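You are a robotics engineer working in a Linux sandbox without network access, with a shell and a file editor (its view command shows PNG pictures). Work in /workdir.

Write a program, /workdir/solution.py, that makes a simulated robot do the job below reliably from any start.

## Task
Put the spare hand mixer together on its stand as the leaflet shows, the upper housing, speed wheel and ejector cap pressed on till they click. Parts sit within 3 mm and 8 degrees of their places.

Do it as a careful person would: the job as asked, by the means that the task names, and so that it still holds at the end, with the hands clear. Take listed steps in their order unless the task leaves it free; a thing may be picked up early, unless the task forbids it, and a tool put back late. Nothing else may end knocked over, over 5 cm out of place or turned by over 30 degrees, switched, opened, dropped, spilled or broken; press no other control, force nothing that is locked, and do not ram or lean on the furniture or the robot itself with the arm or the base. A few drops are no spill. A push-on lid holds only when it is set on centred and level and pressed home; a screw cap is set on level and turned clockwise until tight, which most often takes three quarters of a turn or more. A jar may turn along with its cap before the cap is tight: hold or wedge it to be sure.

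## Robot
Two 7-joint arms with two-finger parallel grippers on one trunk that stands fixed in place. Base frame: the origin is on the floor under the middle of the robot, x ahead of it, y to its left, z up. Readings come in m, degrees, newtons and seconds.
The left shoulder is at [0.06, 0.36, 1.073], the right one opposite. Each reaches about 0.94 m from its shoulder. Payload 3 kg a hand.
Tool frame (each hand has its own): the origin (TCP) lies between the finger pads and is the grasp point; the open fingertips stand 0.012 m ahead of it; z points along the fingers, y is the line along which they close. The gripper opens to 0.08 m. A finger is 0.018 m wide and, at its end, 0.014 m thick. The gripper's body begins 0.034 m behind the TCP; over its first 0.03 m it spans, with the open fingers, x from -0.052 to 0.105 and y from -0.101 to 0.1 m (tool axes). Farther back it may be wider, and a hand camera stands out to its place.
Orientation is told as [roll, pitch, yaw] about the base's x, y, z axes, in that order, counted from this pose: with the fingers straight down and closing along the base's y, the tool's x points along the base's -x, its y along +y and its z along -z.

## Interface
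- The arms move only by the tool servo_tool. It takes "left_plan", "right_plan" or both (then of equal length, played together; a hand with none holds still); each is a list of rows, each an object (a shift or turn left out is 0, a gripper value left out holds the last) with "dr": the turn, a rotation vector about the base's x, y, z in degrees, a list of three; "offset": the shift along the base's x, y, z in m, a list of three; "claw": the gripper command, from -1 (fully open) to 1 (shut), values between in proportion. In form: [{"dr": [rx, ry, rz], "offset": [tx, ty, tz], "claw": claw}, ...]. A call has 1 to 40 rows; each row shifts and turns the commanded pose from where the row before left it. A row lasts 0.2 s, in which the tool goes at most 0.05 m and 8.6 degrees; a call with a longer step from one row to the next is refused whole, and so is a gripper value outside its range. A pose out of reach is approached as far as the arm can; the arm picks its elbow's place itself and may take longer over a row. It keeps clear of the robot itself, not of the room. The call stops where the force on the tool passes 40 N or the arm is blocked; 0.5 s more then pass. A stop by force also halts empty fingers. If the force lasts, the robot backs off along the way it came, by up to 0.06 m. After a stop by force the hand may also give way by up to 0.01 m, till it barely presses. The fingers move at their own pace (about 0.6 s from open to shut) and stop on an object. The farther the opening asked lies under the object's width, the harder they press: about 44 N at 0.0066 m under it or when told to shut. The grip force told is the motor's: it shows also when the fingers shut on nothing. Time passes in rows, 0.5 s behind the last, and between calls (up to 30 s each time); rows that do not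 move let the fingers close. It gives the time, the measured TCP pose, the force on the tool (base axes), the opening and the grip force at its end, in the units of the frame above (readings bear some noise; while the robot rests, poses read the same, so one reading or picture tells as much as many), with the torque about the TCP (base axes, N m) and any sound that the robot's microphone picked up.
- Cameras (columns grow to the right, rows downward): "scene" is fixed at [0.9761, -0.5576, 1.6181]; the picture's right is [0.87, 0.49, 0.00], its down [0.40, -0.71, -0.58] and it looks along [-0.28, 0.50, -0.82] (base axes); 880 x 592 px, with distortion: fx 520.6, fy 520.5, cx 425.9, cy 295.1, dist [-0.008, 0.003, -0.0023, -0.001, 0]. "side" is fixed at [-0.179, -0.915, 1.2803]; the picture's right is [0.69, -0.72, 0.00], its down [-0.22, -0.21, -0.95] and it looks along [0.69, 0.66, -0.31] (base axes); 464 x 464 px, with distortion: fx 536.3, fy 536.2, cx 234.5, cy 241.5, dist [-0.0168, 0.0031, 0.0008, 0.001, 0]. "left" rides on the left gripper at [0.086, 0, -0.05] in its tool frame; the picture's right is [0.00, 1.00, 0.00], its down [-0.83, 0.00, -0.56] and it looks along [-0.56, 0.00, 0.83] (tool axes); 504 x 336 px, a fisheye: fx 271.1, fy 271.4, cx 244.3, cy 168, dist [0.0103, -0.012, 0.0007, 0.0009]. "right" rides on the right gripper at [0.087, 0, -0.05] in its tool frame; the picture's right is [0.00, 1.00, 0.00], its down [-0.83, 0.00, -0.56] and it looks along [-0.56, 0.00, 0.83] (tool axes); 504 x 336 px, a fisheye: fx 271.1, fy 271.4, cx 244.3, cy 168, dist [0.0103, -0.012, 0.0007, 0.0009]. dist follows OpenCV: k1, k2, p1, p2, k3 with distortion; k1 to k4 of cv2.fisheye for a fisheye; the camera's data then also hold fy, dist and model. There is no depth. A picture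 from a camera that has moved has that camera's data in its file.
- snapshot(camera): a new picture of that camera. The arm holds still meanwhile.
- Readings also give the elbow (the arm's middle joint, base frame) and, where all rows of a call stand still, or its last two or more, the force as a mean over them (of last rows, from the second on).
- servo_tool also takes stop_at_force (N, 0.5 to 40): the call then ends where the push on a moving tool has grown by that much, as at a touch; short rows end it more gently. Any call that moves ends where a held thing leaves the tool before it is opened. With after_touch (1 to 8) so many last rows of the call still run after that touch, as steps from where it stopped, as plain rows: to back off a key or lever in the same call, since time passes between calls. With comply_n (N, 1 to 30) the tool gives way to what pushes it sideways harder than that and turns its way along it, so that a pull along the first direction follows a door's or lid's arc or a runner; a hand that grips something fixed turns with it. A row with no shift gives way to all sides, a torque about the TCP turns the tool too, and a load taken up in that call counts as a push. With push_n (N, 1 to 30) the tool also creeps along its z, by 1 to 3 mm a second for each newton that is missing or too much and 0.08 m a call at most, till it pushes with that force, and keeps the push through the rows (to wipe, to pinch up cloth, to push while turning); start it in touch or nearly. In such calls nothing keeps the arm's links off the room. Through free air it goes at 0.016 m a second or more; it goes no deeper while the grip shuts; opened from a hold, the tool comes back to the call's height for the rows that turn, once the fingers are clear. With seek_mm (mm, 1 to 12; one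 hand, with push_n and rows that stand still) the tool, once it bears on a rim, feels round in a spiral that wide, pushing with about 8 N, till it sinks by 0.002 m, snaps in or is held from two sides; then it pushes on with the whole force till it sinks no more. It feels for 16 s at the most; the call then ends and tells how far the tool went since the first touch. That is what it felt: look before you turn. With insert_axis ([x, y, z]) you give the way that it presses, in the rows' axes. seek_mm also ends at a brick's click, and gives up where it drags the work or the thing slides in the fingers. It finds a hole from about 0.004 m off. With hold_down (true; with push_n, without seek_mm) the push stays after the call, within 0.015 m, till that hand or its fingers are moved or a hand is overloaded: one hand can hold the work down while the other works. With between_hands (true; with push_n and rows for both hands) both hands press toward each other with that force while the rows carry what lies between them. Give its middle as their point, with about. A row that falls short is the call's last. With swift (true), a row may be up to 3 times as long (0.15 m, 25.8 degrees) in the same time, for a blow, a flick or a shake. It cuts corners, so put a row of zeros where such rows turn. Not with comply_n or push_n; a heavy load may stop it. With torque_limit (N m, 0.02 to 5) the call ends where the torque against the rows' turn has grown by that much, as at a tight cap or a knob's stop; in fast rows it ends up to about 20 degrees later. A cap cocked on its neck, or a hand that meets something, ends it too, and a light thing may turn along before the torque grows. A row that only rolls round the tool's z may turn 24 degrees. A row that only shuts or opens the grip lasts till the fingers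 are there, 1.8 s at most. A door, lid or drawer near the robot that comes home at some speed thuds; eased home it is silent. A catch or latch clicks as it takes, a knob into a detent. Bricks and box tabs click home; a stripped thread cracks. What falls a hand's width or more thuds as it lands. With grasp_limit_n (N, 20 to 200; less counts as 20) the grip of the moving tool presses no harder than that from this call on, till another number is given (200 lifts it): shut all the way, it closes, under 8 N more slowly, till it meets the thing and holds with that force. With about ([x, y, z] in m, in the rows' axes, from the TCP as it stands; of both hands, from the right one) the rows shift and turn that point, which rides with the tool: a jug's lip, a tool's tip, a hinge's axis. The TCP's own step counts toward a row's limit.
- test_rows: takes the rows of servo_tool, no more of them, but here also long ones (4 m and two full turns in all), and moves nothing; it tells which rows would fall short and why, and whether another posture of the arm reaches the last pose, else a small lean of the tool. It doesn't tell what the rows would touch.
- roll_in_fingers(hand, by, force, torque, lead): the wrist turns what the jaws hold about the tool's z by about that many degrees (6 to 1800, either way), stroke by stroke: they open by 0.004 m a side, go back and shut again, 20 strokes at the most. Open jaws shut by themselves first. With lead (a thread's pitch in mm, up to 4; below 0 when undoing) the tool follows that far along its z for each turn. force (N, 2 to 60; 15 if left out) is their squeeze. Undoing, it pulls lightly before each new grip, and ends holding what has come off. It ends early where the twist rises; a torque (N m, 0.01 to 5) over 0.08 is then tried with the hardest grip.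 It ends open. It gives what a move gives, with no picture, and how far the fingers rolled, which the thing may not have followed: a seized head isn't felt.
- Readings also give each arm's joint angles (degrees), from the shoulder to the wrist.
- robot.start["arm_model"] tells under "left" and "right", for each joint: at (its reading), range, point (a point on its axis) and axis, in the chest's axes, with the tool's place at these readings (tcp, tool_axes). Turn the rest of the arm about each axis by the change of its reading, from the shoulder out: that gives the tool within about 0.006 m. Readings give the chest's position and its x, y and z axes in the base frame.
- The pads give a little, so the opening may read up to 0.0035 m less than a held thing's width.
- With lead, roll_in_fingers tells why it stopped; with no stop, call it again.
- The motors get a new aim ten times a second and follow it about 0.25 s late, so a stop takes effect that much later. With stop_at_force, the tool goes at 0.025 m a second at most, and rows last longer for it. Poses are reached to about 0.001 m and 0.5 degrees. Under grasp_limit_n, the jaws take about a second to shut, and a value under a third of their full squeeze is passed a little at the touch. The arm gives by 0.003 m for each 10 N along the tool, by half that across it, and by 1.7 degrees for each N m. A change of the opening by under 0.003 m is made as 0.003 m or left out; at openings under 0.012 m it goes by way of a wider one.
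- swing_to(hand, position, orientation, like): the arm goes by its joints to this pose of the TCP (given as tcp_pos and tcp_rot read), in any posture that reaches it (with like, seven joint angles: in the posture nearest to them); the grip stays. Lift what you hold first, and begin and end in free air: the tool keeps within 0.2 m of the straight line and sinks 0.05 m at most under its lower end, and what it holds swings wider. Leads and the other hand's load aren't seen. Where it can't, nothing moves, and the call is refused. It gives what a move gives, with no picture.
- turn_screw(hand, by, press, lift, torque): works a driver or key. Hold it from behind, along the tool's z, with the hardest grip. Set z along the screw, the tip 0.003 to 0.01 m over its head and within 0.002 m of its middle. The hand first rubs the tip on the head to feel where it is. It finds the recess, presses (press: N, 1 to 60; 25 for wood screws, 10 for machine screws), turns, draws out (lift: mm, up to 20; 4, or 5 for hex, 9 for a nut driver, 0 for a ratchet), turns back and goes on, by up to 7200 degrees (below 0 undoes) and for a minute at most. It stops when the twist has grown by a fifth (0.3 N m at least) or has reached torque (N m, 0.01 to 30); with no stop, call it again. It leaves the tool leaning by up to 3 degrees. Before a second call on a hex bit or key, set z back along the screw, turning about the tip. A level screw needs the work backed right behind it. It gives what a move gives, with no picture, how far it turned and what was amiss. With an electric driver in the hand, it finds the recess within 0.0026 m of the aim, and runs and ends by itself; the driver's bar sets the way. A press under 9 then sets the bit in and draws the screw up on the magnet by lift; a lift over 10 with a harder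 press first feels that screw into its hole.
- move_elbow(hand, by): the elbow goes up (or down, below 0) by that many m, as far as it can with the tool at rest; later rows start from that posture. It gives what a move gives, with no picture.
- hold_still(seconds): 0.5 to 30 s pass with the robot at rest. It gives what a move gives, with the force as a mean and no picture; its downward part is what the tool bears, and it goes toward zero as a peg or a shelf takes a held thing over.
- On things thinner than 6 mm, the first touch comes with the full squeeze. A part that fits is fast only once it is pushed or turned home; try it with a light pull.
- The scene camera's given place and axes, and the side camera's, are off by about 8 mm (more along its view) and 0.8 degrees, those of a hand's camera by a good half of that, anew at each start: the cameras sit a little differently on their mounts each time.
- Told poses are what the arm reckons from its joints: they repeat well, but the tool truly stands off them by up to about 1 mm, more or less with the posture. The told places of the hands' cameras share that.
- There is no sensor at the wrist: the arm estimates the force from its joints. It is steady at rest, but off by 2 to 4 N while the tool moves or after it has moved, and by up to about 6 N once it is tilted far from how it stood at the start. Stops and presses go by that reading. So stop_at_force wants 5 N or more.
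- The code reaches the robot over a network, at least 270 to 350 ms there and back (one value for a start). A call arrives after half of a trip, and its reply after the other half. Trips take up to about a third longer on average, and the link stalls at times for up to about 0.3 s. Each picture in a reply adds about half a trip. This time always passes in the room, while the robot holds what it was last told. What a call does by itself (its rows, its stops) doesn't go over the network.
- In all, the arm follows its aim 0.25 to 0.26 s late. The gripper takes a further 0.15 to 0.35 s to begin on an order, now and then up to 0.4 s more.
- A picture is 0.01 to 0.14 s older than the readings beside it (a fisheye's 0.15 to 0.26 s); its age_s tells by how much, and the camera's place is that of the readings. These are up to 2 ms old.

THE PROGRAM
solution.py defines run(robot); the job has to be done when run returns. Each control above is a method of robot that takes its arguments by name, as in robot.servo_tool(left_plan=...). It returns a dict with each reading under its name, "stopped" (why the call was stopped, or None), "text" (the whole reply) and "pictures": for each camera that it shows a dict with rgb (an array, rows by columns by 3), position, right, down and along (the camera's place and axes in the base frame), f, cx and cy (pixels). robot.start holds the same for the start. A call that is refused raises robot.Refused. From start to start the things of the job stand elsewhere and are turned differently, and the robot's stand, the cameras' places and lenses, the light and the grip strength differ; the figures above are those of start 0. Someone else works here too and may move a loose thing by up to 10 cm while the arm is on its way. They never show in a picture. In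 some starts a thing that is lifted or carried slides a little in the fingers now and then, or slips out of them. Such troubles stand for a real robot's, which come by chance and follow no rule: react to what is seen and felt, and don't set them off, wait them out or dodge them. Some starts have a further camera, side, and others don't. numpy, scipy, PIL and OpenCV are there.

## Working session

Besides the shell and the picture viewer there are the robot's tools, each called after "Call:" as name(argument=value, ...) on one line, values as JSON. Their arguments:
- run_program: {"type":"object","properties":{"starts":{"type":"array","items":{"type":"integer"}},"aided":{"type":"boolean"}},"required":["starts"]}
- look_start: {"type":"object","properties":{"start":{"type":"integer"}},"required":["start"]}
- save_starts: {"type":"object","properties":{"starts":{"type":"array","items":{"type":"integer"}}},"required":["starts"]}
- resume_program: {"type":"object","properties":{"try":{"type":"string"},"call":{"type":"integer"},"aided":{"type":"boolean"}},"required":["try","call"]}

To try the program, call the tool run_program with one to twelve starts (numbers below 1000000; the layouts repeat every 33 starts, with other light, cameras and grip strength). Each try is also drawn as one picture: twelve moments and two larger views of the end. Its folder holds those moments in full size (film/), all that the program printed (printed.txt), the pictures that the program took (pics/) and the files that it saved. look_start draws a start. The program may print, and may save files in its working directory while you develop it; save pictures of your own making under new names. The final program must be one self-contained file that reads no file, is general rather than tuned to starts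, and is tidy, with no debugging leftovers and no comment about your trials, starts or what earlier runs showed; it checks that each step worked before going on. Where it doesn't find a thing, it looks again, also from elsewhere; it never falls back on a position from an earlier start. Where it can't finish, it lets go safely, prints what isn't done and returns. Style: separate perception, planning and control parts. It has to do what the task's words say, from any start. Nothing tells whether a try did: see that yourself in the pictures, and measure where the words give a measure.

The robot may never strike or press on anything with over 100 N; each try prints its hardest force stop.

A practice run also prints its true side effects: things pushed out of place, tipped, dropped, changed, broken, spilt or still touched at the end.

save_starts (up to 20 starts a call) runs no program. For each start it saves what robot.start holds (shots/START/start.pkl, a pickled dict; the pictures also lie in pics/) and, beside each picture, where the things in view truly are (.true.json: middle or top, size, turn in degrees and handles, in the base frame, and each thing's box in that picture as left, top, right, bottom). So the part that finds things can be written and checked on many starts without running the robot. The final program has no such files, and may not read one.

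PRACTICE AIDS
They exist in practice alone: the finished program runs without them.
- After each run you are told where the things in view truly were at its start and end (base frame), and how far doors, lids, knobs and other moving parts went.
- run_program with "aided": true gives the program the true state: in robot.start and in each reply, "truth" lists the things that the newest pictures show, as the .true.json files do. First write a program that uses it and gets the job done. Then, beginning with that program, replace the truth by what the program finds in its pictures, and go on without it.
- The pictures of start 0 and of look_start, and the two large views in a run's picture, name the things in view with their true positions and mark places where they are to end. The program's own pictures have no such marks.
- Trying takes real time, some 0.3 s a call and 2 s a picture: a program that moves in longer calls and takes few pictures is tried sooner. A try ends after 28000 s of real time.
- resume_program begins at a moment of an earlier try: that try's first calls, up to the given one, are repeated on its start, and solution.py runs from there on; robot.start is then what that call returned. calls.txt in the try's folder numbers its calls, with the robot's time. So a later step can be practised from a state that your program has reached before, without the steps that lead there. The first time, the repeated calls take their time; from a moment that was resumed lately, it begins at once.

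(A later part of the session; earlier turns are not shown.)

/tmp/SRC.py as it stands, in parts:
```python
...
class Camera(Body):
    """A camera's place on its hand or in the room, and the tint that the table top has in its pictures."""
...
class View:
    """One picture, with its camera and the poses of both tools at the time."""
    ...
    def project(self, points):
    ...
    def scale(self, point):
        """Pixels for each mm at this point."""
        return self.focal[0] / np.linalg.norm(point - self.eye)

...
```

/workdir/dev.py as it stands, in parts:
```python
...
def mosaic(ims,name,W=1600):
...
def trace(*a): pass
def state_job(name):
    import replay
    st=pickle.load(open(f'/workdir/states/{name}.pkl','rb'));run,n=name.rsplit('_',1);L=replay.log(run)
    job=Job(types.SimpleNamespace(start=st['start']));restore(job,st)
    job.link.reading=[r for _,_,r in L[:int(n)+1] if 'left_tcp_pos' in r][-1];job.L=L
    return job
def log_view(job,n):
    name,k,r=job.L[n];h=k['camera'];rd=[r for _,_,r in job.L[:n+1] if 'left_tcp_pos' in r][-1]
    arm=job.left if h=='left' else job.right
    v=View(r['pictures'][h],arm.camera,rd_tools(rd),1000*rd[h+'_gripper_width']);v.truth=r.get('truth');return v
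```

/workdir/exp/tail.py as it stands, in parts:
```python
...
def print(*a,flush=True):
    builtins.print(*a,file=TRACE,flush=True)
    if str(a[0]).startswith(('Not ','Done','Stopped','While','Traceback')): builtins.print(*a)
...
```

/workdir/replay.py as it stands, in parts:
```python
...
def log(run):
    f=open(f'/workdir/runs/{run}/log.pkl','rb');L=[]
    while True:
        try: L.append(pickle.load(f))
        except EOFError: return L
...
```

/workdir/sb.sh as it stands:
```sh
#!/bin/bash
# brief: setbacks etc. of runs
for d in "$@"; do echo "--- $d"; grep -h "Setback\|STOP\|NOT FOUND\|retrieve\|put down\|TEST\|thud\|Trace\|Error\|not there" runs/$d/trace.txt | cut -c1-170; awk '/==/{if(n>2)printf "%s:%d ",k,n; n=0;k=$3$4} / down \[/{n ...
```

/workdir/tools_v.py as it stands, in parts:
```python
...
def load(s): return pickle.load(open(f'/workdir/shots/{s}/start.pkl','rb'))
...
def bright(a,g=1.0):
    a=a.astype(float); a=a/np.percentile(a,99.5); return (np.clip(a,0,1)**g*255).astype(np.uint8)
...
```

```bash
cd /workdir && cat src/d_view.py src/e_fit.py | cut -c1-200
```

```text
class Body:
    """A thing with a pose and a belief about it, in the base frame or on a carrier: a hand or another body."""

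    def __init__(self, kind, pose, carrier=None, spread=RESTING):
        self.kind, self.pose, self.carrier = kind, pose, carrier
        self.height = None      # of its origin in its frame, if it is known to stand upright there
        self.strayed = False    # whether it had to be searched for
        self.believe(spread)

    def stand_at(self, height):
        self.height = height
        self.pose = self.resting_pose()
        return self

    def resting_pose(self):
        return self.pose if self.height is None else upright(self.pose, self.height)

    def believe(self, spread):
        self.prior, self.spread = self.pose, np.array(spread, float)
        return self

    @property
    def held(self):
        return isinstance(self.carrier, str)

    def frame(self, tools=None):
        if isinstance(self.carrier, Body):
            return self.carrier.placed(tools)
        return np.eye(4) if self.carrier is None else tools[self.carrier]

    def placed(self, tools=None):
        return self.frame(tools) @ self.pose

    def centre(self, tools=None):
        return apply(self.placed(tools), self.kind.shape.middle)


# ======================================================================================
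# Perception
# ======================================================================================

GAMMA = 1.6
MARGIN = 64     # the widest search in a picture, in pixels


def camera_pose(picture):
    pose = shift(*1000 * np.array(picture["position"]))
    pose[:3, :3] = Rotation.from_matrix(np.array([picture[k] for k in ("right", "down", "along")]).T).as_matrix()
    return pose


def sample(image, pixels):
    """The image's values at a two-dimensional array of pixels."""
    pixels = pixels.astype(np.float32)
    return cv2.remap(image, pixels[..., 0], pixels[..., 1], cv2.INTER_LINEAR, borderMode=cv2.BORDER_REPLICATE)


class Camera(Body):
    """A camera's place on its hand or in the room, and the tint that the table top has in its pictures."""

    def __init__(self, picture, hand=None, tool=np.eye(4)):
        self.told = inverse(tool) @ camera_pose(picture)
        self.table_tint = None
        super().__init__(None, self.told, hand, (5, 5, 5, 0.5, 0.5, 0.5))


class View:
    """One picture, with its camera and the poses of both tools at the time."""

    def __init__(self, picture, camera, tools, opening=None):
        self.camera, self.tools = camera, dict(tools)
        self.size = np.array(picture["rgb"].shape[1::-1])
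        self.focal = np.array([picture["f"], picture.get("fy", picture["f"])])
        self.centre = np.array([picture["cx"], picture["cy"]])
        self.fisheye = picture.get("model") == "fisheye"
        self.dist = np.array(picture.get("dist", [0.0] * 5), float)
        rgb = picture["rgb"].astype(np.float32)
        self.smooth = cv2.GaussianBlur(rgb, (0, 0), 0.7)
        self.light = cv2.GaussianBlur((rgb / 255) ** GAMMA, (0, 0), 0.7)
        self.grain = max(0.8, float(np.percentile(np.linalg.norm(np.diff(self.smooth, axis=1), axis=2), 35)))
        self.fingers, self.masks = [], {}
        if camera.carrier:
            self.tools[camera.carrier] = camera_pose(picture) @ inverse(camera.told)
            self.fingers = [Body(FINGER, turn(z=a) @ shift(y=opening / 2), camera.carrier) for a in (0, 180)]

    @property
    def pose(self):
        return self.camera.placed(self.tools)

    @property
    def eye(self):
        return self.pose[:3, 3]

    def project(self, points):
        local = apply(inverse(self.pose), points)
        flat, depth, k = local[..., :2], local[..., 2:], self.dist
        if self.fisheye:
            radius = np.maximum(np.linalg.norm(flat, axis=-1, keepdims=True), 1e-9)
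            angle = np.minimum(np.arctan2(radius, depth), 1.5)
            flat = flat / radius * angle * np.polyval([k[3], k[2], k[1], k[0], 1], angle ** 2)
        else:
            flat = np.clip(flat / np.maximum(depth, 1.0), -2, 2)
            square = np.sum(flat ** 2, axis=-1, keepdims=True)
            cross = 2 * flat[..., :1] * flat[..., 1:]
            flat = (flat * np.polyval([k[4], k[1], k[0], 1], square)
                    + cross * k[[2, 3]] + (square + 2 * flat ** 2) * k[[3, 2]])
        return flat * self.focal + self.centre

    def rays(self, pixels):
        flat, k = (np.asarray(pixels, float) - self.centre) / self.focal, self.dist
        if self.fisheye:
            bent = np.maximum(np.linalg.norm(flat, axis=-1, keepdims=True), 1e-9)
            angle = bent
            for _ in range(3):
                angle = bent / np.polyval([k[3], k[2], k[1], k[0], 1], angle ** 2)
            local = np.concatenate([flat / bent * np.sin(angle), np.cos(angle)], axis=-1)
        else:
            flat = flat / np.polyval([k[4], k[1], k[0], 1], np.sum(flat ** 2, axis=-1, keepdims=True))
            local = unit(np.concatenate([flat, np.ones_like(flat[..., :1])], axis=-1))
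        return local @ self.pose[:3, :3].T

    def on_level(self, pixels, z):
        """Where the rays through these pixels meet the height z."""
        rays = self.rays(pixels)
        return self.eye + rays * (z - self.eye[2]) / np.minimum(rays[..., 2:], -1e-3)

    def shows(self, pixels, border=3):
        inside = np.all((pixels >= border) & (pixels <= self.size - 1 - border), axis=-1)
        return inside & (np.linalg.norm((pixels - self.centre) / self.focal, axis=-1) < 1.0)

    def scale(self, point):
        """Pixels for each mm at this point."""
        return self.focal[0] / np.linalg.norm(point - self.eye)

    def over_table(self, z):
        """The pixels whose rays meet the height z over the work area."""
        pixels = np.dstack(np.meshgrid(*map(np.arange, self.size)))
        points = self.on_level(pixels, z)[..., :2]
        return np.all((points > WORK_AREA[0]) & (points < WORK_AREA[1]), axis=2) & self.shows(pixels)

    def covered(self, bodies):
        """The pixels that these bodies take up."""
        mask = np.zeros(self.size[::-1], np.uint8)
        for body in bodies:
            pose = body.placed(self.tools)
            for solid in body.kind.shape.solids:
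                cv2.fillConvexPoly(mask, cv2.convexHull(self.project(apply(pose, solid)).round().astype(np.int32)), 1)
        return mask

    @cached_property
    def ridges(self):
        """For each of eight directions, how surely each pixel lies on an edge across that direction."""
        dx, dy = (cv2.Sobel(self.smooth, cv2.CV_32F, *order) / (8 * self.grain) for order in ((1, 0), (0, 1)))
        xx, xy, yy = (np.sum(a * b, axis=2) for a, b in ((dx, dx), (dx, dy), (dy, dy)))
        maps = []
        for angle in np.arange(8) * np.pi / 8:
            c, s = float(np.cos(angle)), float(np.sin(angle))
            square = np.maximum(c * c * xx + 2 * c * s * xy + s * s * yy, 0)
            crest = np.maximum(np.sqrt(square) - cv2.GaussianBlur(np.sqrt(square), (0, 0), 2.5), 0)
            value = crest ** 2 / (crest ** 2 + 2) * (square / (xx + yy + 1e-6)) ** 3
            maps.append(np.pad(cv2.GaussianBlur(value, (0, 0), 0.8), MARGIN))
        return np.array(maps)

    def plain_tints(self):
        red, green, blue = np.moveaxis(np.log(self.smooth + 4), 2, 0)
        return np.dstack([red - green, blue - green, np.log(self.smooth.mean(axis=2) + 4)])

    def learn_table(self):
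        """Takes the table top's tint for this camera from this picture, which has to show much of it."""
        self.camera.table_tint = np.median(self.plain_tints()[self.over_table(TABLE_HEIGHT)], axis=0)

    @cached_property
    def tints(self):
        """Each pixel's colour against that of the table top, which cancels the light and the camera's cast."""
        tints, table = self.plain_tints(), self.camera.table_tint.copy()
        bare = np.all(np.abs(tints[..., :2] - table[:2]) < 0.03, axis=2)
        if bare.mean() > 0.03:
            table[2] = np.median(tints[bare, 2])
        return tints - table

    def coloured(self, colours):
        """The pixels that have one of these colours."""
        key = tuple(colours)
        if key not in self.masks:
            ranges = [cv2.inRange(self.tints, *np.array(colour).T) for colour in colours]
            self.masks[key] = (np.max(ranges, axis=0) > 0).astype(np.float32)
        return self.masks[key]


class Edges:
    """The edges of a body that a view shows, and where the picture has them."""

    def __init__(self, view, body, others=(), most=3000):
        self.view, self.body = view, body
        pose, shape = body.placed(view.tools), body.kind.shape
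        facing = shape.edges_seen_from(apply(inverse(pose), view.eye))
        points, tangents, weights, outward = (values[::len(values) // most + 1] for values in facing)
        keep = ~shape.hides(apply(inverse(pose), view.eye), points)
        whole = weights[keep].sum()
        keep &= view.shows(view.project(apply(pose, points)))
        for blocker in (*others, *view.fingers):
            if blocker is not body:
                back = inverse(blocker.placed(view.tools))
                keep[keep] = ~blocker.kind.shape.hides(apply(back, view.eye), apply(back @ pose, points[keep]))
        self.points, self.in_sight = points[keep], weights[keep].sum() / (whole + 1e-9)
        world = apply(pose, self.points)
        self.pixels = view.project(world)
        run = view.project(world + 0.5 * tangents[keep] @ pose[:3, :3].T) - self.pixels
        self.weights = weights[keep] * np.minimum(1, np.linalg.norm(run, axis=1) * shape.spacing / 1.5)
        self.along = unit(run)
        self.across = self.along[:, ::-1] * [1, -1]
        out = view.project(world + 0.5 * outward[keep] @ pose[:3, :3].T) - self.pixels
        self.inward = -self.across * np.sign(np.sum(out * self.across, axis=1, keepdims=True))
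        self.found, self.trust = np.zeros(len(world)), np.zeros(len(world))

    def mean(self, values):
        return np.tensordot(self.weights.astype(np.float32), values, 1) / (self.weights.sum() + 1e-3)

    def strengths(self, offsets):
        """How sharply the colour changes across each edge point, at these offsets in pixels."""
        ends = np.r_[offsets - 0.25, offsets[-1] + 0.25]
        line = self.pixels[:, None] + ends[None, :, None] * self.across[:, None]
        profile = sum(sample(self.view.light, line + k * self.along[:, None]) for k in (-1.2, 0, 1.2)) / 3
        gain = 255 / GAMMA * (profile.mean(axis=1, keepdims=True) + 0.005) ** (1 / GAMMA - 1)
        return np.linalg.norm(np.diff(profile, axis=1) * gain, axis=2) * 2 / self.view.grain

    def match(self, reach):
        """Picks the likeliest picture edge within reach pixels of each point."""
        if len(self.points):
            offsets = np.arange(-np.ceil(reach) - 0.5, np.ceil(reach) + 0.75, 0.5)
            strength = self.strengths(offsets)
            before, middle, after = strength[:, :-2], strength[:, 1:-1], strength[:, 2:]
            crest = (middle >= before) & (middle > after)
            value = crest * middle ** 2 / (middle ** 2 + 25) * middle ** 0.25
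            best = np.argmax(value * np.exp(-(offsets[1:-1] / reach) ** 2), axis=1)
            a, b, c, crest = (v[np.arange(len(best)), best] for v in (before, middle, after, crest))
            self.found = offsets[1:-1][best] + 0.25 * crest * (a - c) / np.minimum(a - 2 * b + c, -1e-6)
            self.trust = crest * b ** 2 / (b ** 2 + 25)
        return self

    def assume(self, pixel_shift):
        self.found, self.trust = self.across @ pixel_shift, np.ones(len(self.points))
        return self

    def scores(self, reach, by_colour=True):
        """The evidence for the edges, and for the body's colour inside them, under each shift of the picture."""
        def windows(image, pixels, *layer):
            column, row = (np.round(pixels).astype(int) + MARGIN - reach).T
            return sliding_window_view(image, (2 * reach + 1,) * 2, axis=(-2, -1))[(*layer, row, column)]

        direction = np.round(np.arctan2(self.across[:, 1], self.across[:, 0]) / np.pi * 8).astype(int) % 8
        scores = self.mean(windows(self.view.ridges, self.pixels, direction))
        if by_colour:
            mask = np.pad(self.view.coloured(self.body.kind.colours), MARGIN)
            inside, outside = (self.mean(windows(mask, self.pixels + k * self.inward)) for k in (2, -2))
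            scores = scores + 0.4 * inside - 0.2 * outside
        return scores

    def misses(self):
        """The distances in pixels to the matched edges, the points, and the distances' slopes by them."""
        world = apply(self.body.placed(self.view.tools), self.points)
        moved = self.view.project(world + np.r_[np.zeros((1, 3)), 0.1 * np.eye(3)][:, None])
        offset = np.sum((moved - self.pixels) * self.across, axis=2)
        return offset[0] - self.found, world, (offset[1:] - offset[0]).T / 0.1

    def support(self):
        """The share of the edges that the picture confirms."""
        self.match(2)
        return float(self.mean(self.trust * np.exp(-(self.found / 1.2) ** 2)))

    def likeness(self):
        """From 0 to 1: how well the picture shows this body here, by its edges and its colours."""
        colours, rim = self.body.kind.colours, self.inward.any(axis=1)
        if self.weights.sum() < 5 or not rim.any():
            return 0.0
        if STEEL in colours:
            return self.support()
        inside, outside = (sample(self.view.coloured(colours), (self.pixels + k * self.inward)[None])[0]
                           for k in (2, -4))
        within = self.view.covered([self.body])
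        beyond = rim & (sample(within, (self.pixels - 4 * self.inward)[None])[0] == 0)
        spill = outside[beyond].mean() if beyond.any() else 0.0
        return float(self.support() * min(1.0, self.mean(inside) / 0.6) * min(1.0, 1.3 - spill))


def pose_slopes(slopes, points, body, tools):
    """The slopes of picture distances by a shift and a turn of the body in its frame."""
    origin, axes = body.placed(tools)[:3, 3], body.frame(tools)[:3, :3]
    return np.c_[slopes @ axes, np.radians(np.cross(points - origin, slopes)) @ axes]


def solve(matched, unknowns, tolerance=100.0):
    """Moves the unknown bodies and cameras so that the edges come to lie where they were found."""
    slot = {unknown: slice(6 * i, 6 * i + 6) for i, unknown in enumerate(unknowns)}
    firmness = np.concatenate([unknown.spread ** -2 for unknown in unknowns])
    for _ in range(3):
        normal = np.diag(firmness)
        pull = firmness * np.concatenate([difference(u.prior, u.pose) for u in unknowns])
        for edges in matched:
            miss, world, slopes = edges.misses()
            jacobian = np.zeros((len(miss), len(pull)))
            for unknown, sign in ((edges.body, 1), (edges.body.carrier, 1), (edges.view.camera, -1)):
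                if unknown in slot:
                    jacobian[:, slot[unknown]] = sign * pose_slopes(slopes, world, unknown, edges.view.tools)
            weight = edges.weights * edges.trust / (1 + (miss / tolerance) ** 2) ** 2
            normal += jacobian.T @ (jacobian * weight[:, None])
            pull -= jacobian.T @ (weight * miss)
        step = np.linalg.solve(normal, pull)
        for unknown in unknowns:
            unknown.pose = nudged(unknown.pose, step[slot[unknown]])


def fit(sightings, unknowns, others=(), reaches=(4, 3, 2, 2)):
    """Matches and solves the (view, body) sightings in turn, each time within fewer pixels."""
    for reach in reaches:
        solve([Edges(view, body, others).match(reach) for view, body in sightings], unknowns, 0.35 * reach)


def peak(scores):
    """The shift at which a square of scores is highest, and that score."""
    row, column = np.unravel_index(np.argmax(scores), scores.shape)
    return np.array([column, row]) - len(scores) // 2, scores[row, column]
```

```bash
cd /workdir && ./sb.sh 024_start200 024_start201 024_start202 024_start203 2>&1 | cut -c1-190; cat replay.py
```

```text
--- 024_start200
    TEST DROP beater call 0 row 1 of 4
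    [22] STOP (test) the held thing left the tool
Setback: the beater has slipped out.
[36] retrieve [720.1 146.8 755. ] [(0.37, 83), (0.24, 92), (0.23, 87), (0.23, 86), (0.23, 88)] None
[43] retrieve [870.1 293.8 821. ] [(0.64, 2), (0.64, 2), (0.36, 6), (0.34, 158), (0.28, 15)] err[-0.  -0.9  1. ] yaw0 lean2/2
Setback: the beater does not go home.
[126] put down 34.77 0.00 [644.4 -89.2 746.4] 82.00 [-0. -0. -1.]
[139] retrieve [ 620.  -154.   756.3] [(0.51, 82), (0.42, 81), (0.34, 97), (0.34, 82), (0.3, 83)] err[-0.1 -0.8 -0.3] yaw-16 lean82/82
Setback: the right hand did not get to where it was sent.
[168] put down 34.51 0.00 [632.2 -85.9 746.4] 82.00 [-0.  -0.1 -1. ]
[180] retrieve [ 620.5 -156.3  754. ] [(0.39, 80), (0.33, 83), (0.26, 94), (0.26, 97), (0.26, 82)] None
[190] retrieve [743.   27.7 842. ] [(0.32, 83), (0.28, 147), (0.25, 146), (0.24, 83), (0.21, 27)] None
[196] retrieve [ 671.  -293.3  755. ] [(0.61, 80), (0.36, 99), (0.31, 107), (0.27, 75), (0.26, 111)] err[ 0.8 -3.7  1. ] yaw2 lean80/82
Setback: the right hand did not get to where it was sent.
[225] put down 34.51 0.00 [632.2 -85.9 746.4] 82.00 [-0.  -0.1 -1. ]
[239] retrieve [ 618.8 -155.7  757.1] [(0.57, 81), (0.45, 81), (0.41, 99), (0.4, 97), (0.36, 101)] err[ 0.4 -1.1 -0.3] yaw1 lean82/82
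Setback: the right hand did not get to where it was sent.
[268] put down 34.50 0.00 [632.2 -85.9 746.4] 82.00 [-0.  -0.1 -1. ]
[280] retrieve [ 620.8 -156.4  755.6] [(0.55, 81), (0.47, 79), (0.4, 80), (0.38, 80), (0.38, 83)] err[ 0.4 -1.1 -0.3] yaw-0 lean82/82
Setback: the right hand did not get to where it was sent.
[309] put down 28.34 0.00 [632.2 -85.9 746.4] 82.00 [-0.  -0.1 -1. ]
beater88.50:14 
--- 024_start201
    TEST DROP beater call 1 row 6 of 21
    [22] STOP (test) the held thing left the tool
    [22] heard: thud
Setback: the beater has slipped out.
[34] retrieve [893.3 186.  758. ] [(0.53, 87), (0.51, 87), (0.5, 86), (0.5, 81), (0.49, 87)] err[ 0.9 -0.2  1.6] yaw-8 lean87/85
Setback: the right hand did not get to where it was sent.
[59] put down 36.11 0.00 [ 711.5 -480.8  755.8] 87.00 [ 0.  0. -1.]
[77] retrieve [ 644. -512.  752.] [(0.54, 83), (0.38, 83), (0.34, 97), (0.19, 88)] err[ 0.6 -0.5 -0.5] yaw15 lean82/82
[86] put down 44.59 0.00 [ 693.9 -454.7  742.8] 82.00 [ 0.  0. -1.]
[98] retrieve [ 644.7 -505.3  753.4] [(0.52, 83), (0.5, 82), (0.42, 82), (0.37, 81), (0.32, 97)] err[ 1.  -0.2 -0.5] yaw16 lean82/82
[107] put down 44.69 0.00 [ 695.9 -456.7  742.8] 82.00 [ 0.  0. -1.]
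[119] retrieve [ 644.9 -504.2  753.7] [(0.52, 84), (0.52, 84), (0.45, 82), (0.37, 83), (0.36, 81)] err[ 0.1 -0.5 -0.5] yaw-0 lean82/82
[128] put down 44.72 0.00 [ 696.1 -456.9  742.8] 82.00 [ 0.  0. -1.]
[140] retrieve [ 644.9 -504.1  753.7] [(0.53, 83), (0.52, 83), (0.38, 83), (0.35, 97), (0.27, 80)] err[ 0.7 -0.9 -0.5] yaw15 lean82/82
[151] put down 28.81 0.00 [ 694.3 -455.1  742.8] 82.00 [ 0.  0. -1.]

--- 024_start202
[11] NOT FOUND ejector spring [(0.34, 0), (0.33, 0)]
[29] retrieve [809.3 325.2 761. ] [(0.4, 7), (0.35, 156), (0.34, 32), (0.33, 93), (0.3, 91)] None
[33] retrieve [920.3 280.2 743. ] [(np.float64(0.3), 88), (np.float64(0.28), 90), (np.float64(0.28), 91), (np.float64(0.27), 91), (np.float64(0.27), 97)] None
[33] retrieve [1025.3   49.2  749. ] [(np.float64(0.3), 88), (np.float64(0.28), 90), (np.float64(0.28), 91), (np.float64(0.27), 91), (np.float64(0.27), 97)] []
[47] retrieve [812.2 327.  755. ] [(0.42, 5), (0.42, 174), (0.36, 88), (0.35, 93)] err[ 1.1  1.1 -0.6] yaw0 lean0/0
    TEST DROP lower housing call 1 row 0 of 17
    [57] STOP (test) the held thing left the tool
Setback: the lower housing has slipped out.
[72] retrieve [623.  162.8 779. ] [(0.4, 2), (0.34, 2), (0.2, 138), (0.2, 138), (0.2, 138)] None
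[91] retrieve [ 995.2 -119.   773. ] [(0.09, 75), (0.09, 75), (0.06, 116), (0.06, 116), (0.05, 75)] None
[112] retrieve [617. -76. 854.] [(0.18, 106), (0.17, 106), (0.14, 110), (0.14, 110), (0.13, 67)] None
[122] retrieve [ 740.2 -205.   887. ] [(0.04, 53), (0.04, 53), (0.04, 118), (0.04, 118), (0.03, 122)] None
[135] retrieve [ 617. -365.  890.] [(0.02, 140), (0.02, 140), (0.02, 143), (0.02, 143), (0.01, 70)] None

--- 024_start203
    TEST DROP motor call 1 row 12 of 16
    [36] STOP (test) the held thing left the tool
Setback: the motor has slipped out.
[43] retrieve [762.6 -88.6 782. ] [(0.34, 175), (0.34, 97), (0.34, 81), (0.31, 6), (0.24, 91)] None
[55] retrieve [ 770.5 -115.5  797. ] [(0.29, 89), (0.26, 92), (0.23, 3), (0.23, 170), (0.23, 95)] None
[99] retrieve [ 587. -362.  812.] [(0.03, 73), (0.02, 72), (0.02, 72), (0.02, 72), (0.02, 73)] None

"""replay a logged run offline with its own solution.py; returns (namespace, job) at call n"""
import pickle,sys,io,contextlib,os,numpy as np
class Stop(BaseException): pass
def log(run):
    f=open(f'/workdir/runs/{run}/log.pkl','rb');L=[]
    while True:
        try: L.append(pickle.load(f))
        except EOFError: return L
class Fake:
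    class Refused(Exception): pass
    def __init__(s,L,n): s.L=L;s.start=L[0][2];s.i=0;s.n=n
    def __getattr__(s,name):
        def call(**k):
            if s.i>=min(s.n,len(s.L)-1): raise Stop
            s.i+=1;assert s.L[s.i][0]==name,(s.i,name,s.L[s.i][0]);return s.L[s.i][2]
        return call
def replay(run,n=10**6,quiet=True,src=None):
    ns={'__name__':'sol'};src=src or f'/workdir/runs/{run}/solution.py';exec(compile(open(src).read(),src,'exec'),ns)
    jobs=[];init=ns['Job'].__init__
    def hook(s,*a): jobs.append(s);init(s,*a)
    ns['Job'].clear_away=lambda s:None
    ns['Job'].__init__=hook;cwd=os.getcwd();os.chdir('/tmp')
    ns['open']=lambda name,mode='r':open('/dev/null' if 'w' in mode else name,mode)
    try:
        with contextlib.redirect_stdout(io.StringIO() if quiet else sys.stdout): f=Fake(log(run),n);f.number=int(run.split('start')[1]);ns['run'](f)
    except Stop: pass
    except Exception as e: print('replay ended by',repr(e))
    os.chdir(cwd);return ns,jobs[0]
def export(ns,job):
    B=job.bench.bodies;B=[b for b in B if b.kind.name!='hand']
    st=dict(level=job.bench.level,reading=dict(job.link.reading),start={k:v for k,v in job.link.robot.start.items()},
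      bodies=[(b.kind.name,b.pose,B.index(b.carrier) if b.carrier in B else b.carrier,b.height,b.strayed) if b.carrier in B or not hasattr(b.carrier,'pose') else (b.kind.name,b.placed(),None,None,False) for b in B],seated={ns['STEPS'].index(k):B.index(b) for k,b in job.seated.items()},missing=[(b.kind.name,b.pose) for b in job.bench.missing],
      arms=[dict(told=a.camera.told,pose=a.camera.pose,tint=a.camera.table_tint,load=B.index(a.load) if a.load else None,grasp=tuple(a.grasp) if a.grasp else None) for a in job.arms.values()])
    return st
if __name__=='__main__':
    run,n=sys.argv[1],int(sys.argv[2]);ns,job=replay(run,n);os.makedirs('/workdir/states',exist_ok=True)
    pickle.dump(export(ns,job),open(f'/workdir/states/{run}_{n}.pkl','wb'));print('saved',len(job.seated),[a.load and a.load.kind.name for a in job.arms.values()])
```

```bash
cd /workdir && ./sb.sh 024_start205 024_start206 024_start207 2>&1 | cut -c1-170
```

```text
--- 024_start205
    TEST DROP brush holder call 0 row 1 of 3
    [35] STOP (test) the held thing left the tool
Setback: the brush holder has slipped out.
[48] retrieve [ 686.  -358.1  764. ] [(0.82, 1), (0.82, 1), (0.82, 0), (0.82, 1), (0.81, 179)] err[ 0.2 -0.   0. ] yaw-0 lean0/0
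    TEST DROP speed switch call 1 row 16 of 19
    [74] STOP (test) the held thing left the tool
Setback: the speed switch has slipped out.
[81] retrieve [ 764.4 -164.1  783.4] [(0.34, 88), (0.24, 90), (0.24, 92), (0.23, 157), (0.23, 89)] None
[93] retrieve [635.7 -31.5 752. ] [(0.32, 88), (0.31, 95), (0.3, 166), (np.float64(0.28), 90), (0.28, 89)] None
[99] retrieve [ 767.7 -157.5  752. ] [(0.24, 87), (0.24, 171), (0.18, 172), (0.18, 7), (np.float64(0.18), 90)] None
[105] retrieve [ 758.7 -145.5  794. ] [(0.33, 94), (0.31, 95), (0.29, 96), (0.26, 98), (0.21, 152)] None
[117] retrieve [620. -52. 797.] [(0.44, 92), (0.38, 91), (0.32, 11), (0.23, 88), (0.21, 96)] err[-133.2  128.1  -19.2] yaw-18 lean92/93
Setback: no hand can take the speed switch where it is.
[123] retrieve [627.8 -17.9 762.8] [(np.float64(0.51), 90), (np.float64(0.43), 89), (np.float64(0.39), 93), (0.37, 86), (np.float64(0.35), 89)] err[-141.2  130.   -28.3] 
Setback: no hand can take the speed switch where it is.
[129] retrieve [619.8 -16.  753.7] [(np.float64(0.42), 89), (0.41, 83), (0.35, 167), (0.32, 164), (0.2, 41)] err[-140.9  129.9  -29. ] yaw-21 lean90/93
Setback: no hand can take the speed switch where it is.
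[135] retrieve [620.1 -16.1 753. ] [(np.float64(0.4), 87), (0.39, 81), (np.float64(0.31), 88), (0.3, 87), (np.float64(0.22), 8)] err[-142.4  129.4  -26.7] yaw-22 lean87/9
Setback: no hand can take the speed switch where it is.
[141] retrieve [618.6 -16.6 755.3] [(0.45, 83), (np.float64(0.43), 88), (np.float64(0.39), 173), (np.float64(0.32), 89), (0.27, 158)] err[-143.7  125.3  -33.4] yaw-67 lea
Setback: no hand can take the speed switch where it is.

--- 024_start206
[40] put down 7.76 0.00 [ 770. -455.  740.] 0.00 [ 0.2 -0.3 -0.9]
    TEST DROP upper housing call 1 row 37 of 36
    [41] STOP (test) the held thing left the tool
Setback: the upper housing has slipped out.
[54] retrieve [ 747.8 -490.5  782. ] [(0.6, 0), (0.44, 1), (0.29, 114), (0.29, 115), (0.24, 5)] err[-0.5 -0.9  0.4] yaw1 lean0/0
    TEST DROP ejector cap call 1 row 19 of 21
    [85] STOP (test) the held thing left the tool
Setback: the ejector cap has slipped out.
[92] retrieve [765.6 -31.9 890.4] [(0.67, 6), (0.58, 24), (0.56, 22), (0.53, 24), (0.52, 25)] err[ 0.3 -0.3  0.5] yaw0 lean6/0
    TEST DROP speed wheel call 1 row 13 of 26
    [121] STOP (test) the held thing left the tool
    [121] heard: thud
Setback: the speed wheel has slipped out.
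[134] retrieve [ 746.  -254.1  758. ] [(0.53, 89), (0.49, 79), (0.48, 93), (0.46, 86), (0.41, 2)] err[ 1.1 -0.6 -0.4] yaw0 lean90/90
[141] put down 15.94 0.55 [ 695.  -408.7  745.7] 33.00 [ 0.   0.6 -0.8]
[154] retrieve [ 695.5 -404.9  751.3] [(0.59, 3), (0.54, 176), (0.44, 71), (0.42, 85), (0.41, 98)] err[ 1.2 -0.2 -0.2] yaw0 lean0/180
Setback: the speed wheel does not go home.
[217] put down 7.68 0.00 [620.  95. 740.] 0.00 [-0.  0. -1.]
[231] retrieve [619.   95.1 747.1] [(0.85, 2), (0.47, 82), (0.43, 82), (0.35, 108), (0.34, 87)] err[ 0.9  0.2 -0.2] yaw0 lean0/180
Setback: the speed wheel does not go home.
[296] put down 7.70 0.00 [620.  95. 740.] 0.00 [-0. -0. -1.]
[310] retrieve [620.2  95.2 746.9] [(0.83, 2), (0.47, 81), (0.4, 83), (0.38, 87), (0.38, 87)] err[ 0.9  0.3 -0.2] yaw0 lean0/180
Setback: the speed wheel does not go home.
[372] put down 7.71 0.00 [620.  95. 740.] 0.00 [-0.  0. -1.]
[385] retrieve [620.8  94.1 747.1] [(0.84, 2), (0.49, 81), (0.37, 69), (0.36, 93), (0.35, 88)] err[ 1.4  0.2 -0.2] yaw0 lean0/180
Setback: the speed wheel does not go home.
[445] put down 7.29 0.00 [620.  95. 740.] 0.00 [-0.  0. -1.]
speedwheel:14 speedwheel:14 speedwheel:14 speedwheel:14 
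--- 024_start207
    TEST DROP ejector cap call 1 row 15 of 39
    [60] STOP (test) the held thing left the tool
    [60] heard: thud
Setback: the ejector cap has slipped out.
[73] retrieve [ 683.  -312.1  749. ] [(0.82, 4), (0.82, 4), (0.52, 89), (0.45, 173), (0.44, 90)] err[ 0.3  1.2 -0.2] yaw0 lean0/0
    TEST DROP speed wheel call 1 row 10 of 28
    [102] STOP (test) the held thing left the tool
    [102] heard: thud
Setback: the speed wheel has slipped out.
[115] retrieve [ 629. -202.  749.] [(0.75, 3), (0.66, 179), (0.51, 78), (0.49, 83), (0.39, 88)] err[-0.9  0.5  2.1] yaw0 lean3/180
Setback: the speed wheel does not go home.
[176] put down 8.15 0.00 [645. 145. 740.] 0.00 [ 0.1  0.  -1. ]
[190] retrieve [645.2 145.8 747.5] [(0.63, 3), (0.46, 67), (0.4, 86), (0.39, 97), (0.38, 89)] err[-1.   0.2  2.4] yaw0 lean3/179
Setback: the speed wheel does not go home.
[255] put down 8.00 0.00 [645. 145. 740.] 0.00 [ 0.1  0.1 -1. ]
[269] retrieve [645.  145.3 748.5] [(0.65, 1), (0.65, 3), (0.63, 174), (0.51, 81), (0.5, 77)] err[-0.3  0.5  2.2] yaw0 lean1/180
Setback: the speed wheel does not go home.
[330] put down 7.92 0.00 [645. 145. 740.] 0.00 [ 0.1  0.1 -1. ]
[344] retrieve [644.9 145.5 748.4] [(0.63, 3), (0.62, 2), (0.58, 175), (0.55, 77), (0.48, 77)] err[-1.   0.8  2.2] yaw0 lean3/180
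[348] not there [0.0] err[-38.  -34.2   2.2] yaw0 lean3/180
Setback: the speed wheel is not where it was.
[356] retrieve [647.  145.8 749.2] [(0.28, 94), (0.23, 88), (0.21, 87), (0.09, 95), (0.09, 89)] None
[368] retrieve [683.  176.8 746. ] [(0.66, 8), (0.61, 175), (0.53, 76), (0.45, 82), (0.39, 87)] err[-0.7  0.7  2.1] yaw0 lean8/180
Setback: the speed wheel does not go home.
[428] put down 7.59 0.00 [645. 145. 740.] 0.00 [ 0.2 -0.  -1. ]
speedwheel:14 speedwheel:14 speedwheel:14 speedwheel:14 
```

```bash
cd /workdir && export OMP_NUM_THREADS=1 OPENBLAS_NUM_THREADS=1; cat tools_v.py | head -40; (for a in "024_start206 153" "024_start207 114" "024_start202 71" "024_start203 42"; do timeout 250 python replay.py $a; done > /tmp/r1.log 2>&1 &) ; for a in "024_start205 80" "024_start200 140" "024_start201 35"; do timeout 250 python replay.py $a; done; cat /tmp/r1.log
```

```text
import cv2,numpy as np,pickle,json
def load(s): return pickle.load(open(f'/workdir/shots/{s}/start.pkl','rb'))
def save(name,rgb): cv2.imwrite(f'/workdir/view/{name}.png',np.ascontiguousarray(rgb[...,::-1]))
def up(a,k): return cv2.resize(a,None,fx=k,fy=k,interpolation=cv2.INTER_CUBIC)
import glob
def truth(s):
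    out=[]
    for f in glob.glob(f'/workdir/shots/{s}/pics/*.true.json'):
        for t in json.load(open(f))['things']:
            if not any(o['name']==t['name'] and o['centre']==t['centre'] for o in out): out.append(t)
    return out
def bright(a,g=1.0):
    a=a.astype(float); a=a/np.percentile(a,99.5); return (np.clip(a,0,1)**g*255).astype(np.uint8)
def sheet(P,name,k=2,crop=None,cols=3,flip=True,g=0.8):
    ims=[]
    for p in P:
        a=p['rgb']
        if crop: w,h=crop; a=a[168-h:168+h,244-w:244+w]
        if flip: a=a[::-1,::-1]
        a=up(bright(a,g),k); cv2.putText(a,str(p.get('i',''))+' '+p.get('tag',''),(5,20),0,0.6,(255,255,0),2); ims.append(a)
    while len(ims)%cols: ims.append(ims[0]*0)
    save(name,np.vstack([np.hstack(ims[i:i+cols]) for i in range(0,len(ims),cols)]))
def pics(run):
    P=pickle.load(open(glob.glob(f'/workdir/runs/{run}*/pics.pkl')[0],'rb'))
    for i,p in enumerate(P): p['i']=i
    return P
saved 2 [None, None]
saved 0 [None, None]
saved 0 [None, None]
saved 3 [None, None]
saved 3 [None, None]
```

```bash
cd /workdir && export OMP_NUM_THREADS=1 OPENBLAS_NUM_THREADS=1; sleep 20; cat /tmp/r1.log; cat > u1.py <<'E'
from dev import *
import replay
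def snaps(job,lo,hi): return [n for n in range(lo,hi+1) if job.L[n][0]=='snapshot']
def crop(v,c,r,k):
    p=v.project(np.array([c],float))[0];R=int(r*v.scale(np.array(c,float)))
    x,y=p.round().astype(int);im=np.pad(v.smooth if 0 else v.rgb,((100,100),(100,100),(0,0)))[y+100-R:y+100+R,x+100-R:x+100+R]
    im=cv2.resize(bright(im,.8),(k,k),interpolation=cv2.INTER_CUBIC);return np.ascontiguousarray(im[::-1,::-1])
def views(job,n,back=7):
    V=[]
    for i in snaps(job,n-back,n)[-3:]:
        v=log_view(job,i);v.rgb=job.L[i][2]['pictures'][job.L[i][1]['camera']]['rgb'];V.append(v)
    return V
if __name__=='__main__':
    ims=[]
    for st,n,c,r in [('024_start206_153',154,(695.5,-404.9,747),22),('024_start207_114',115,(629,-202,747),22),('024_start206_153',231,(619,95,747),22),('024_start206_153',134,(746,-254,752),22)]:
        job=state_job(st);ims+=[crop(v,c,r,260) for v in views(job,n)]
    mosaic(ims,'a',1560)
E
python u1.py
```

```text
saved 3 [None, None]
saved 3 [None, None]
saved 0 [None, None]
saved 1 [None, None]
```

View /workdir/view/a.png

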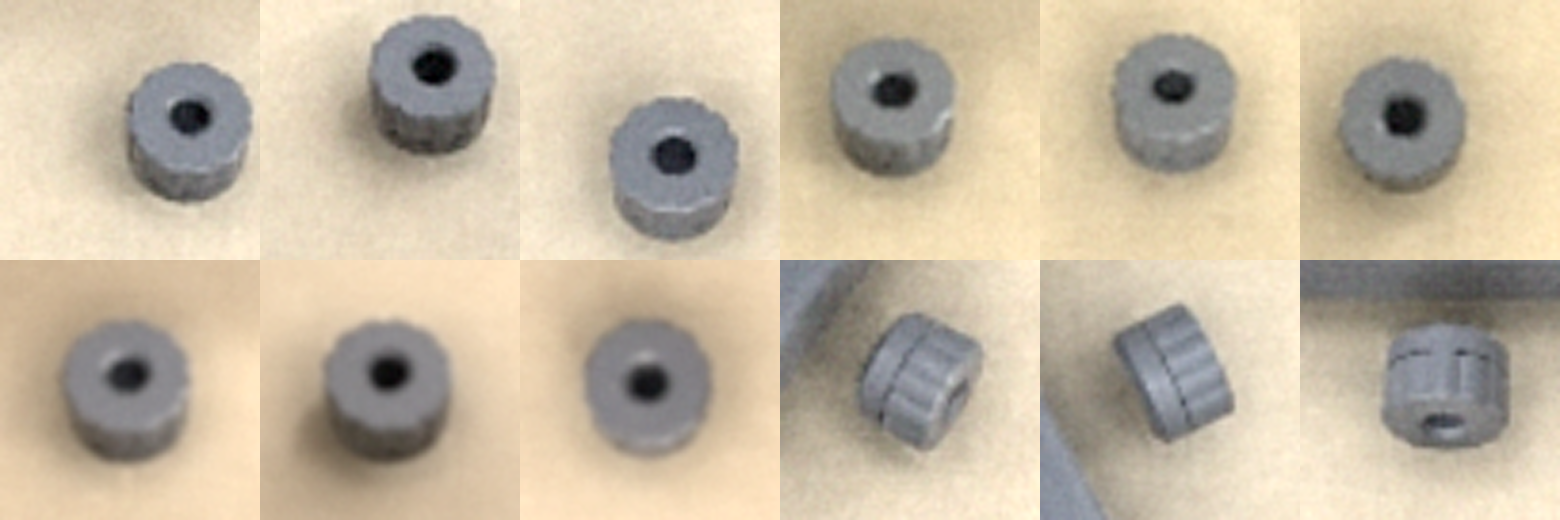

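```bash
cd /workdir && export OMP_NUM_THREADS=1 OPENBLAS_NUM_THREADS=1; cat > u2.py <<'E'
from u1 import *
ims=[]
for st,n,c,r in [('024_start203_42',43,(771,-87,791),70),('024_start205_80',81,(761,-146,782),45),('024_start202_71',72,(631,156,757),115)]:
    job=state_job(st);V=views(job,n);ims+=[crop(v,c,r,400) for v in V]
    print([ (t['name'],t['centre'],t.get('tilt'),t['yaw']) for t in V[-1].truth if np.linalg.norm(1000*np.array(t['centre'])-c)<12])
mosaic(ims,'a',1200)
E
python u2.py
```

```text
[('mixer motor', [0.771, -0.087, 0.791], 66, -91.0)]
[('speed switch', [0.761, -0.146, 0.782], 93, 90.0)]
[('lower mixer housing', [0.631, 0.156, 0.757], 0, -80.0)]
```

View /workdir/view/a.png

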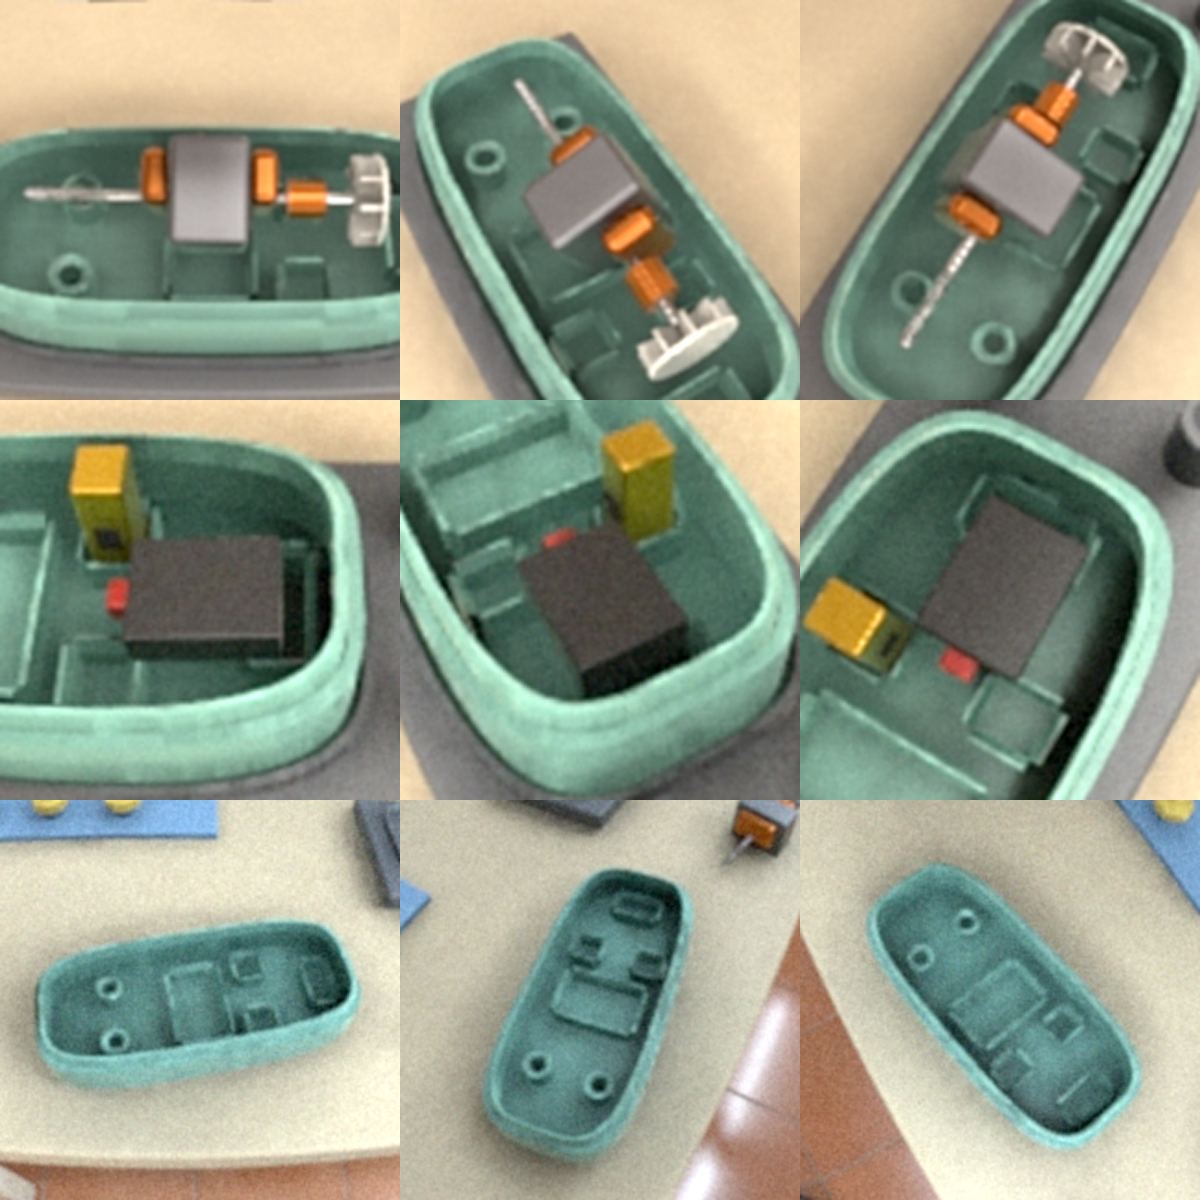

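```bash
cd /workdir && export OMP_NUM_THREADS=1 OPENBLAS_NUM_THREADS=1; cat > u3.py <<'E'
from dev import *
import replay,re,os
for run in sorted(os.listdir('runs')):
    if run[:3]<'020' or not os.path.exists(f'runs/{run}/trace.txt'): continue
    f=open(f'runs/{run}/log.pkl','rb');S=pickle.load(f)[2]
    g=[View(S['pictures'][h],Camera(S['pictures'][h]),{}).grain for h in('left','right')]
    T=open(f'runs/{run}/trace.txt').read()
    pre=[max(map(float,re.findall(r'\d\.\d+',m))) for m in re.findall(r' pre (\[.*?\]) ',T)]
    con=[float(m) for m in re.findall(r'confirm [a-z ]+ (\d\.\d+)',T)]
    print(run,np.round(g,1),'pre',' '.join(f'{100*p:.0f}' for p in pre[:14]),'| con',' '.join(f'{100*p:.0f}' for p in sorted(con)[:4]))
E
python u3.py; python - <<'E'
from dev import *
import os
g=[]
for s in sorted(map(int,os.listdir('shots'))):
    S=load(s);g.append([round(View(S['pictures'][h],Camera(S['pictures'][h]),{}).grain,1) for h in('left','right')])
print(len(g),np.percentile(g,[0,10,25,50,75,90,100]))
E
```

```text
020_start2 [1.1 0.9] pre 52 70 64 77 67 72 71 67 | con 49 51 61
020_start5 [0.9 1.4] pre 48 | con 
021_start2 [1.1 0.9] pre 52 70 63 69 90 89 70 85 49 80 86 90 71 73 | con 40 52 52 52
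021_start5 [0.9 1.4] pre 49 54 73 73 73 69 67 72 65 69 61 74 61 68 | con 29 30 34 35
022_start102 [0.8 1.5] pre 48 65 74 74 81 | con 57 60 69 77
022_start105 [1.  0.8] pre 56 75 78 74 90 90 76 76 84 52 74 88 86 67 | con 45 47 51 54
022_start107 [0.8 0.8] pre 59 69 77 72 88 87 71 84 58 73 76 88 87 73 | con 36 39 41 43
022_start112 [0.8 1.5] pre 51 59 71 73 81 81 81 65 77 58 79 77 70 70 | con 33 46 46 48
022_start122 [0.8 1.3] pre 55 64 73 71 88 79 73 69 81 57 73 80 82 66 | con 32 34 50 53
022_start123 [1.3 0.9] pre 63 73 65 70 88 83 87 72 82 52 49 53 53 52 | con 61 65 65 66
33 [0.8  0.8  0.8  0.8  1.08 1.3  1.5 ]Traceback (most recent call last):
  File "/workdir/u3.py", line 6, in <module>
    g=[View(S['pictures'][h],Camera(S['pictures'][h]),{}).grain for h in('left','right')]
            ~~~~~~~~~~~~~^^^
KeyError: 'left'
```

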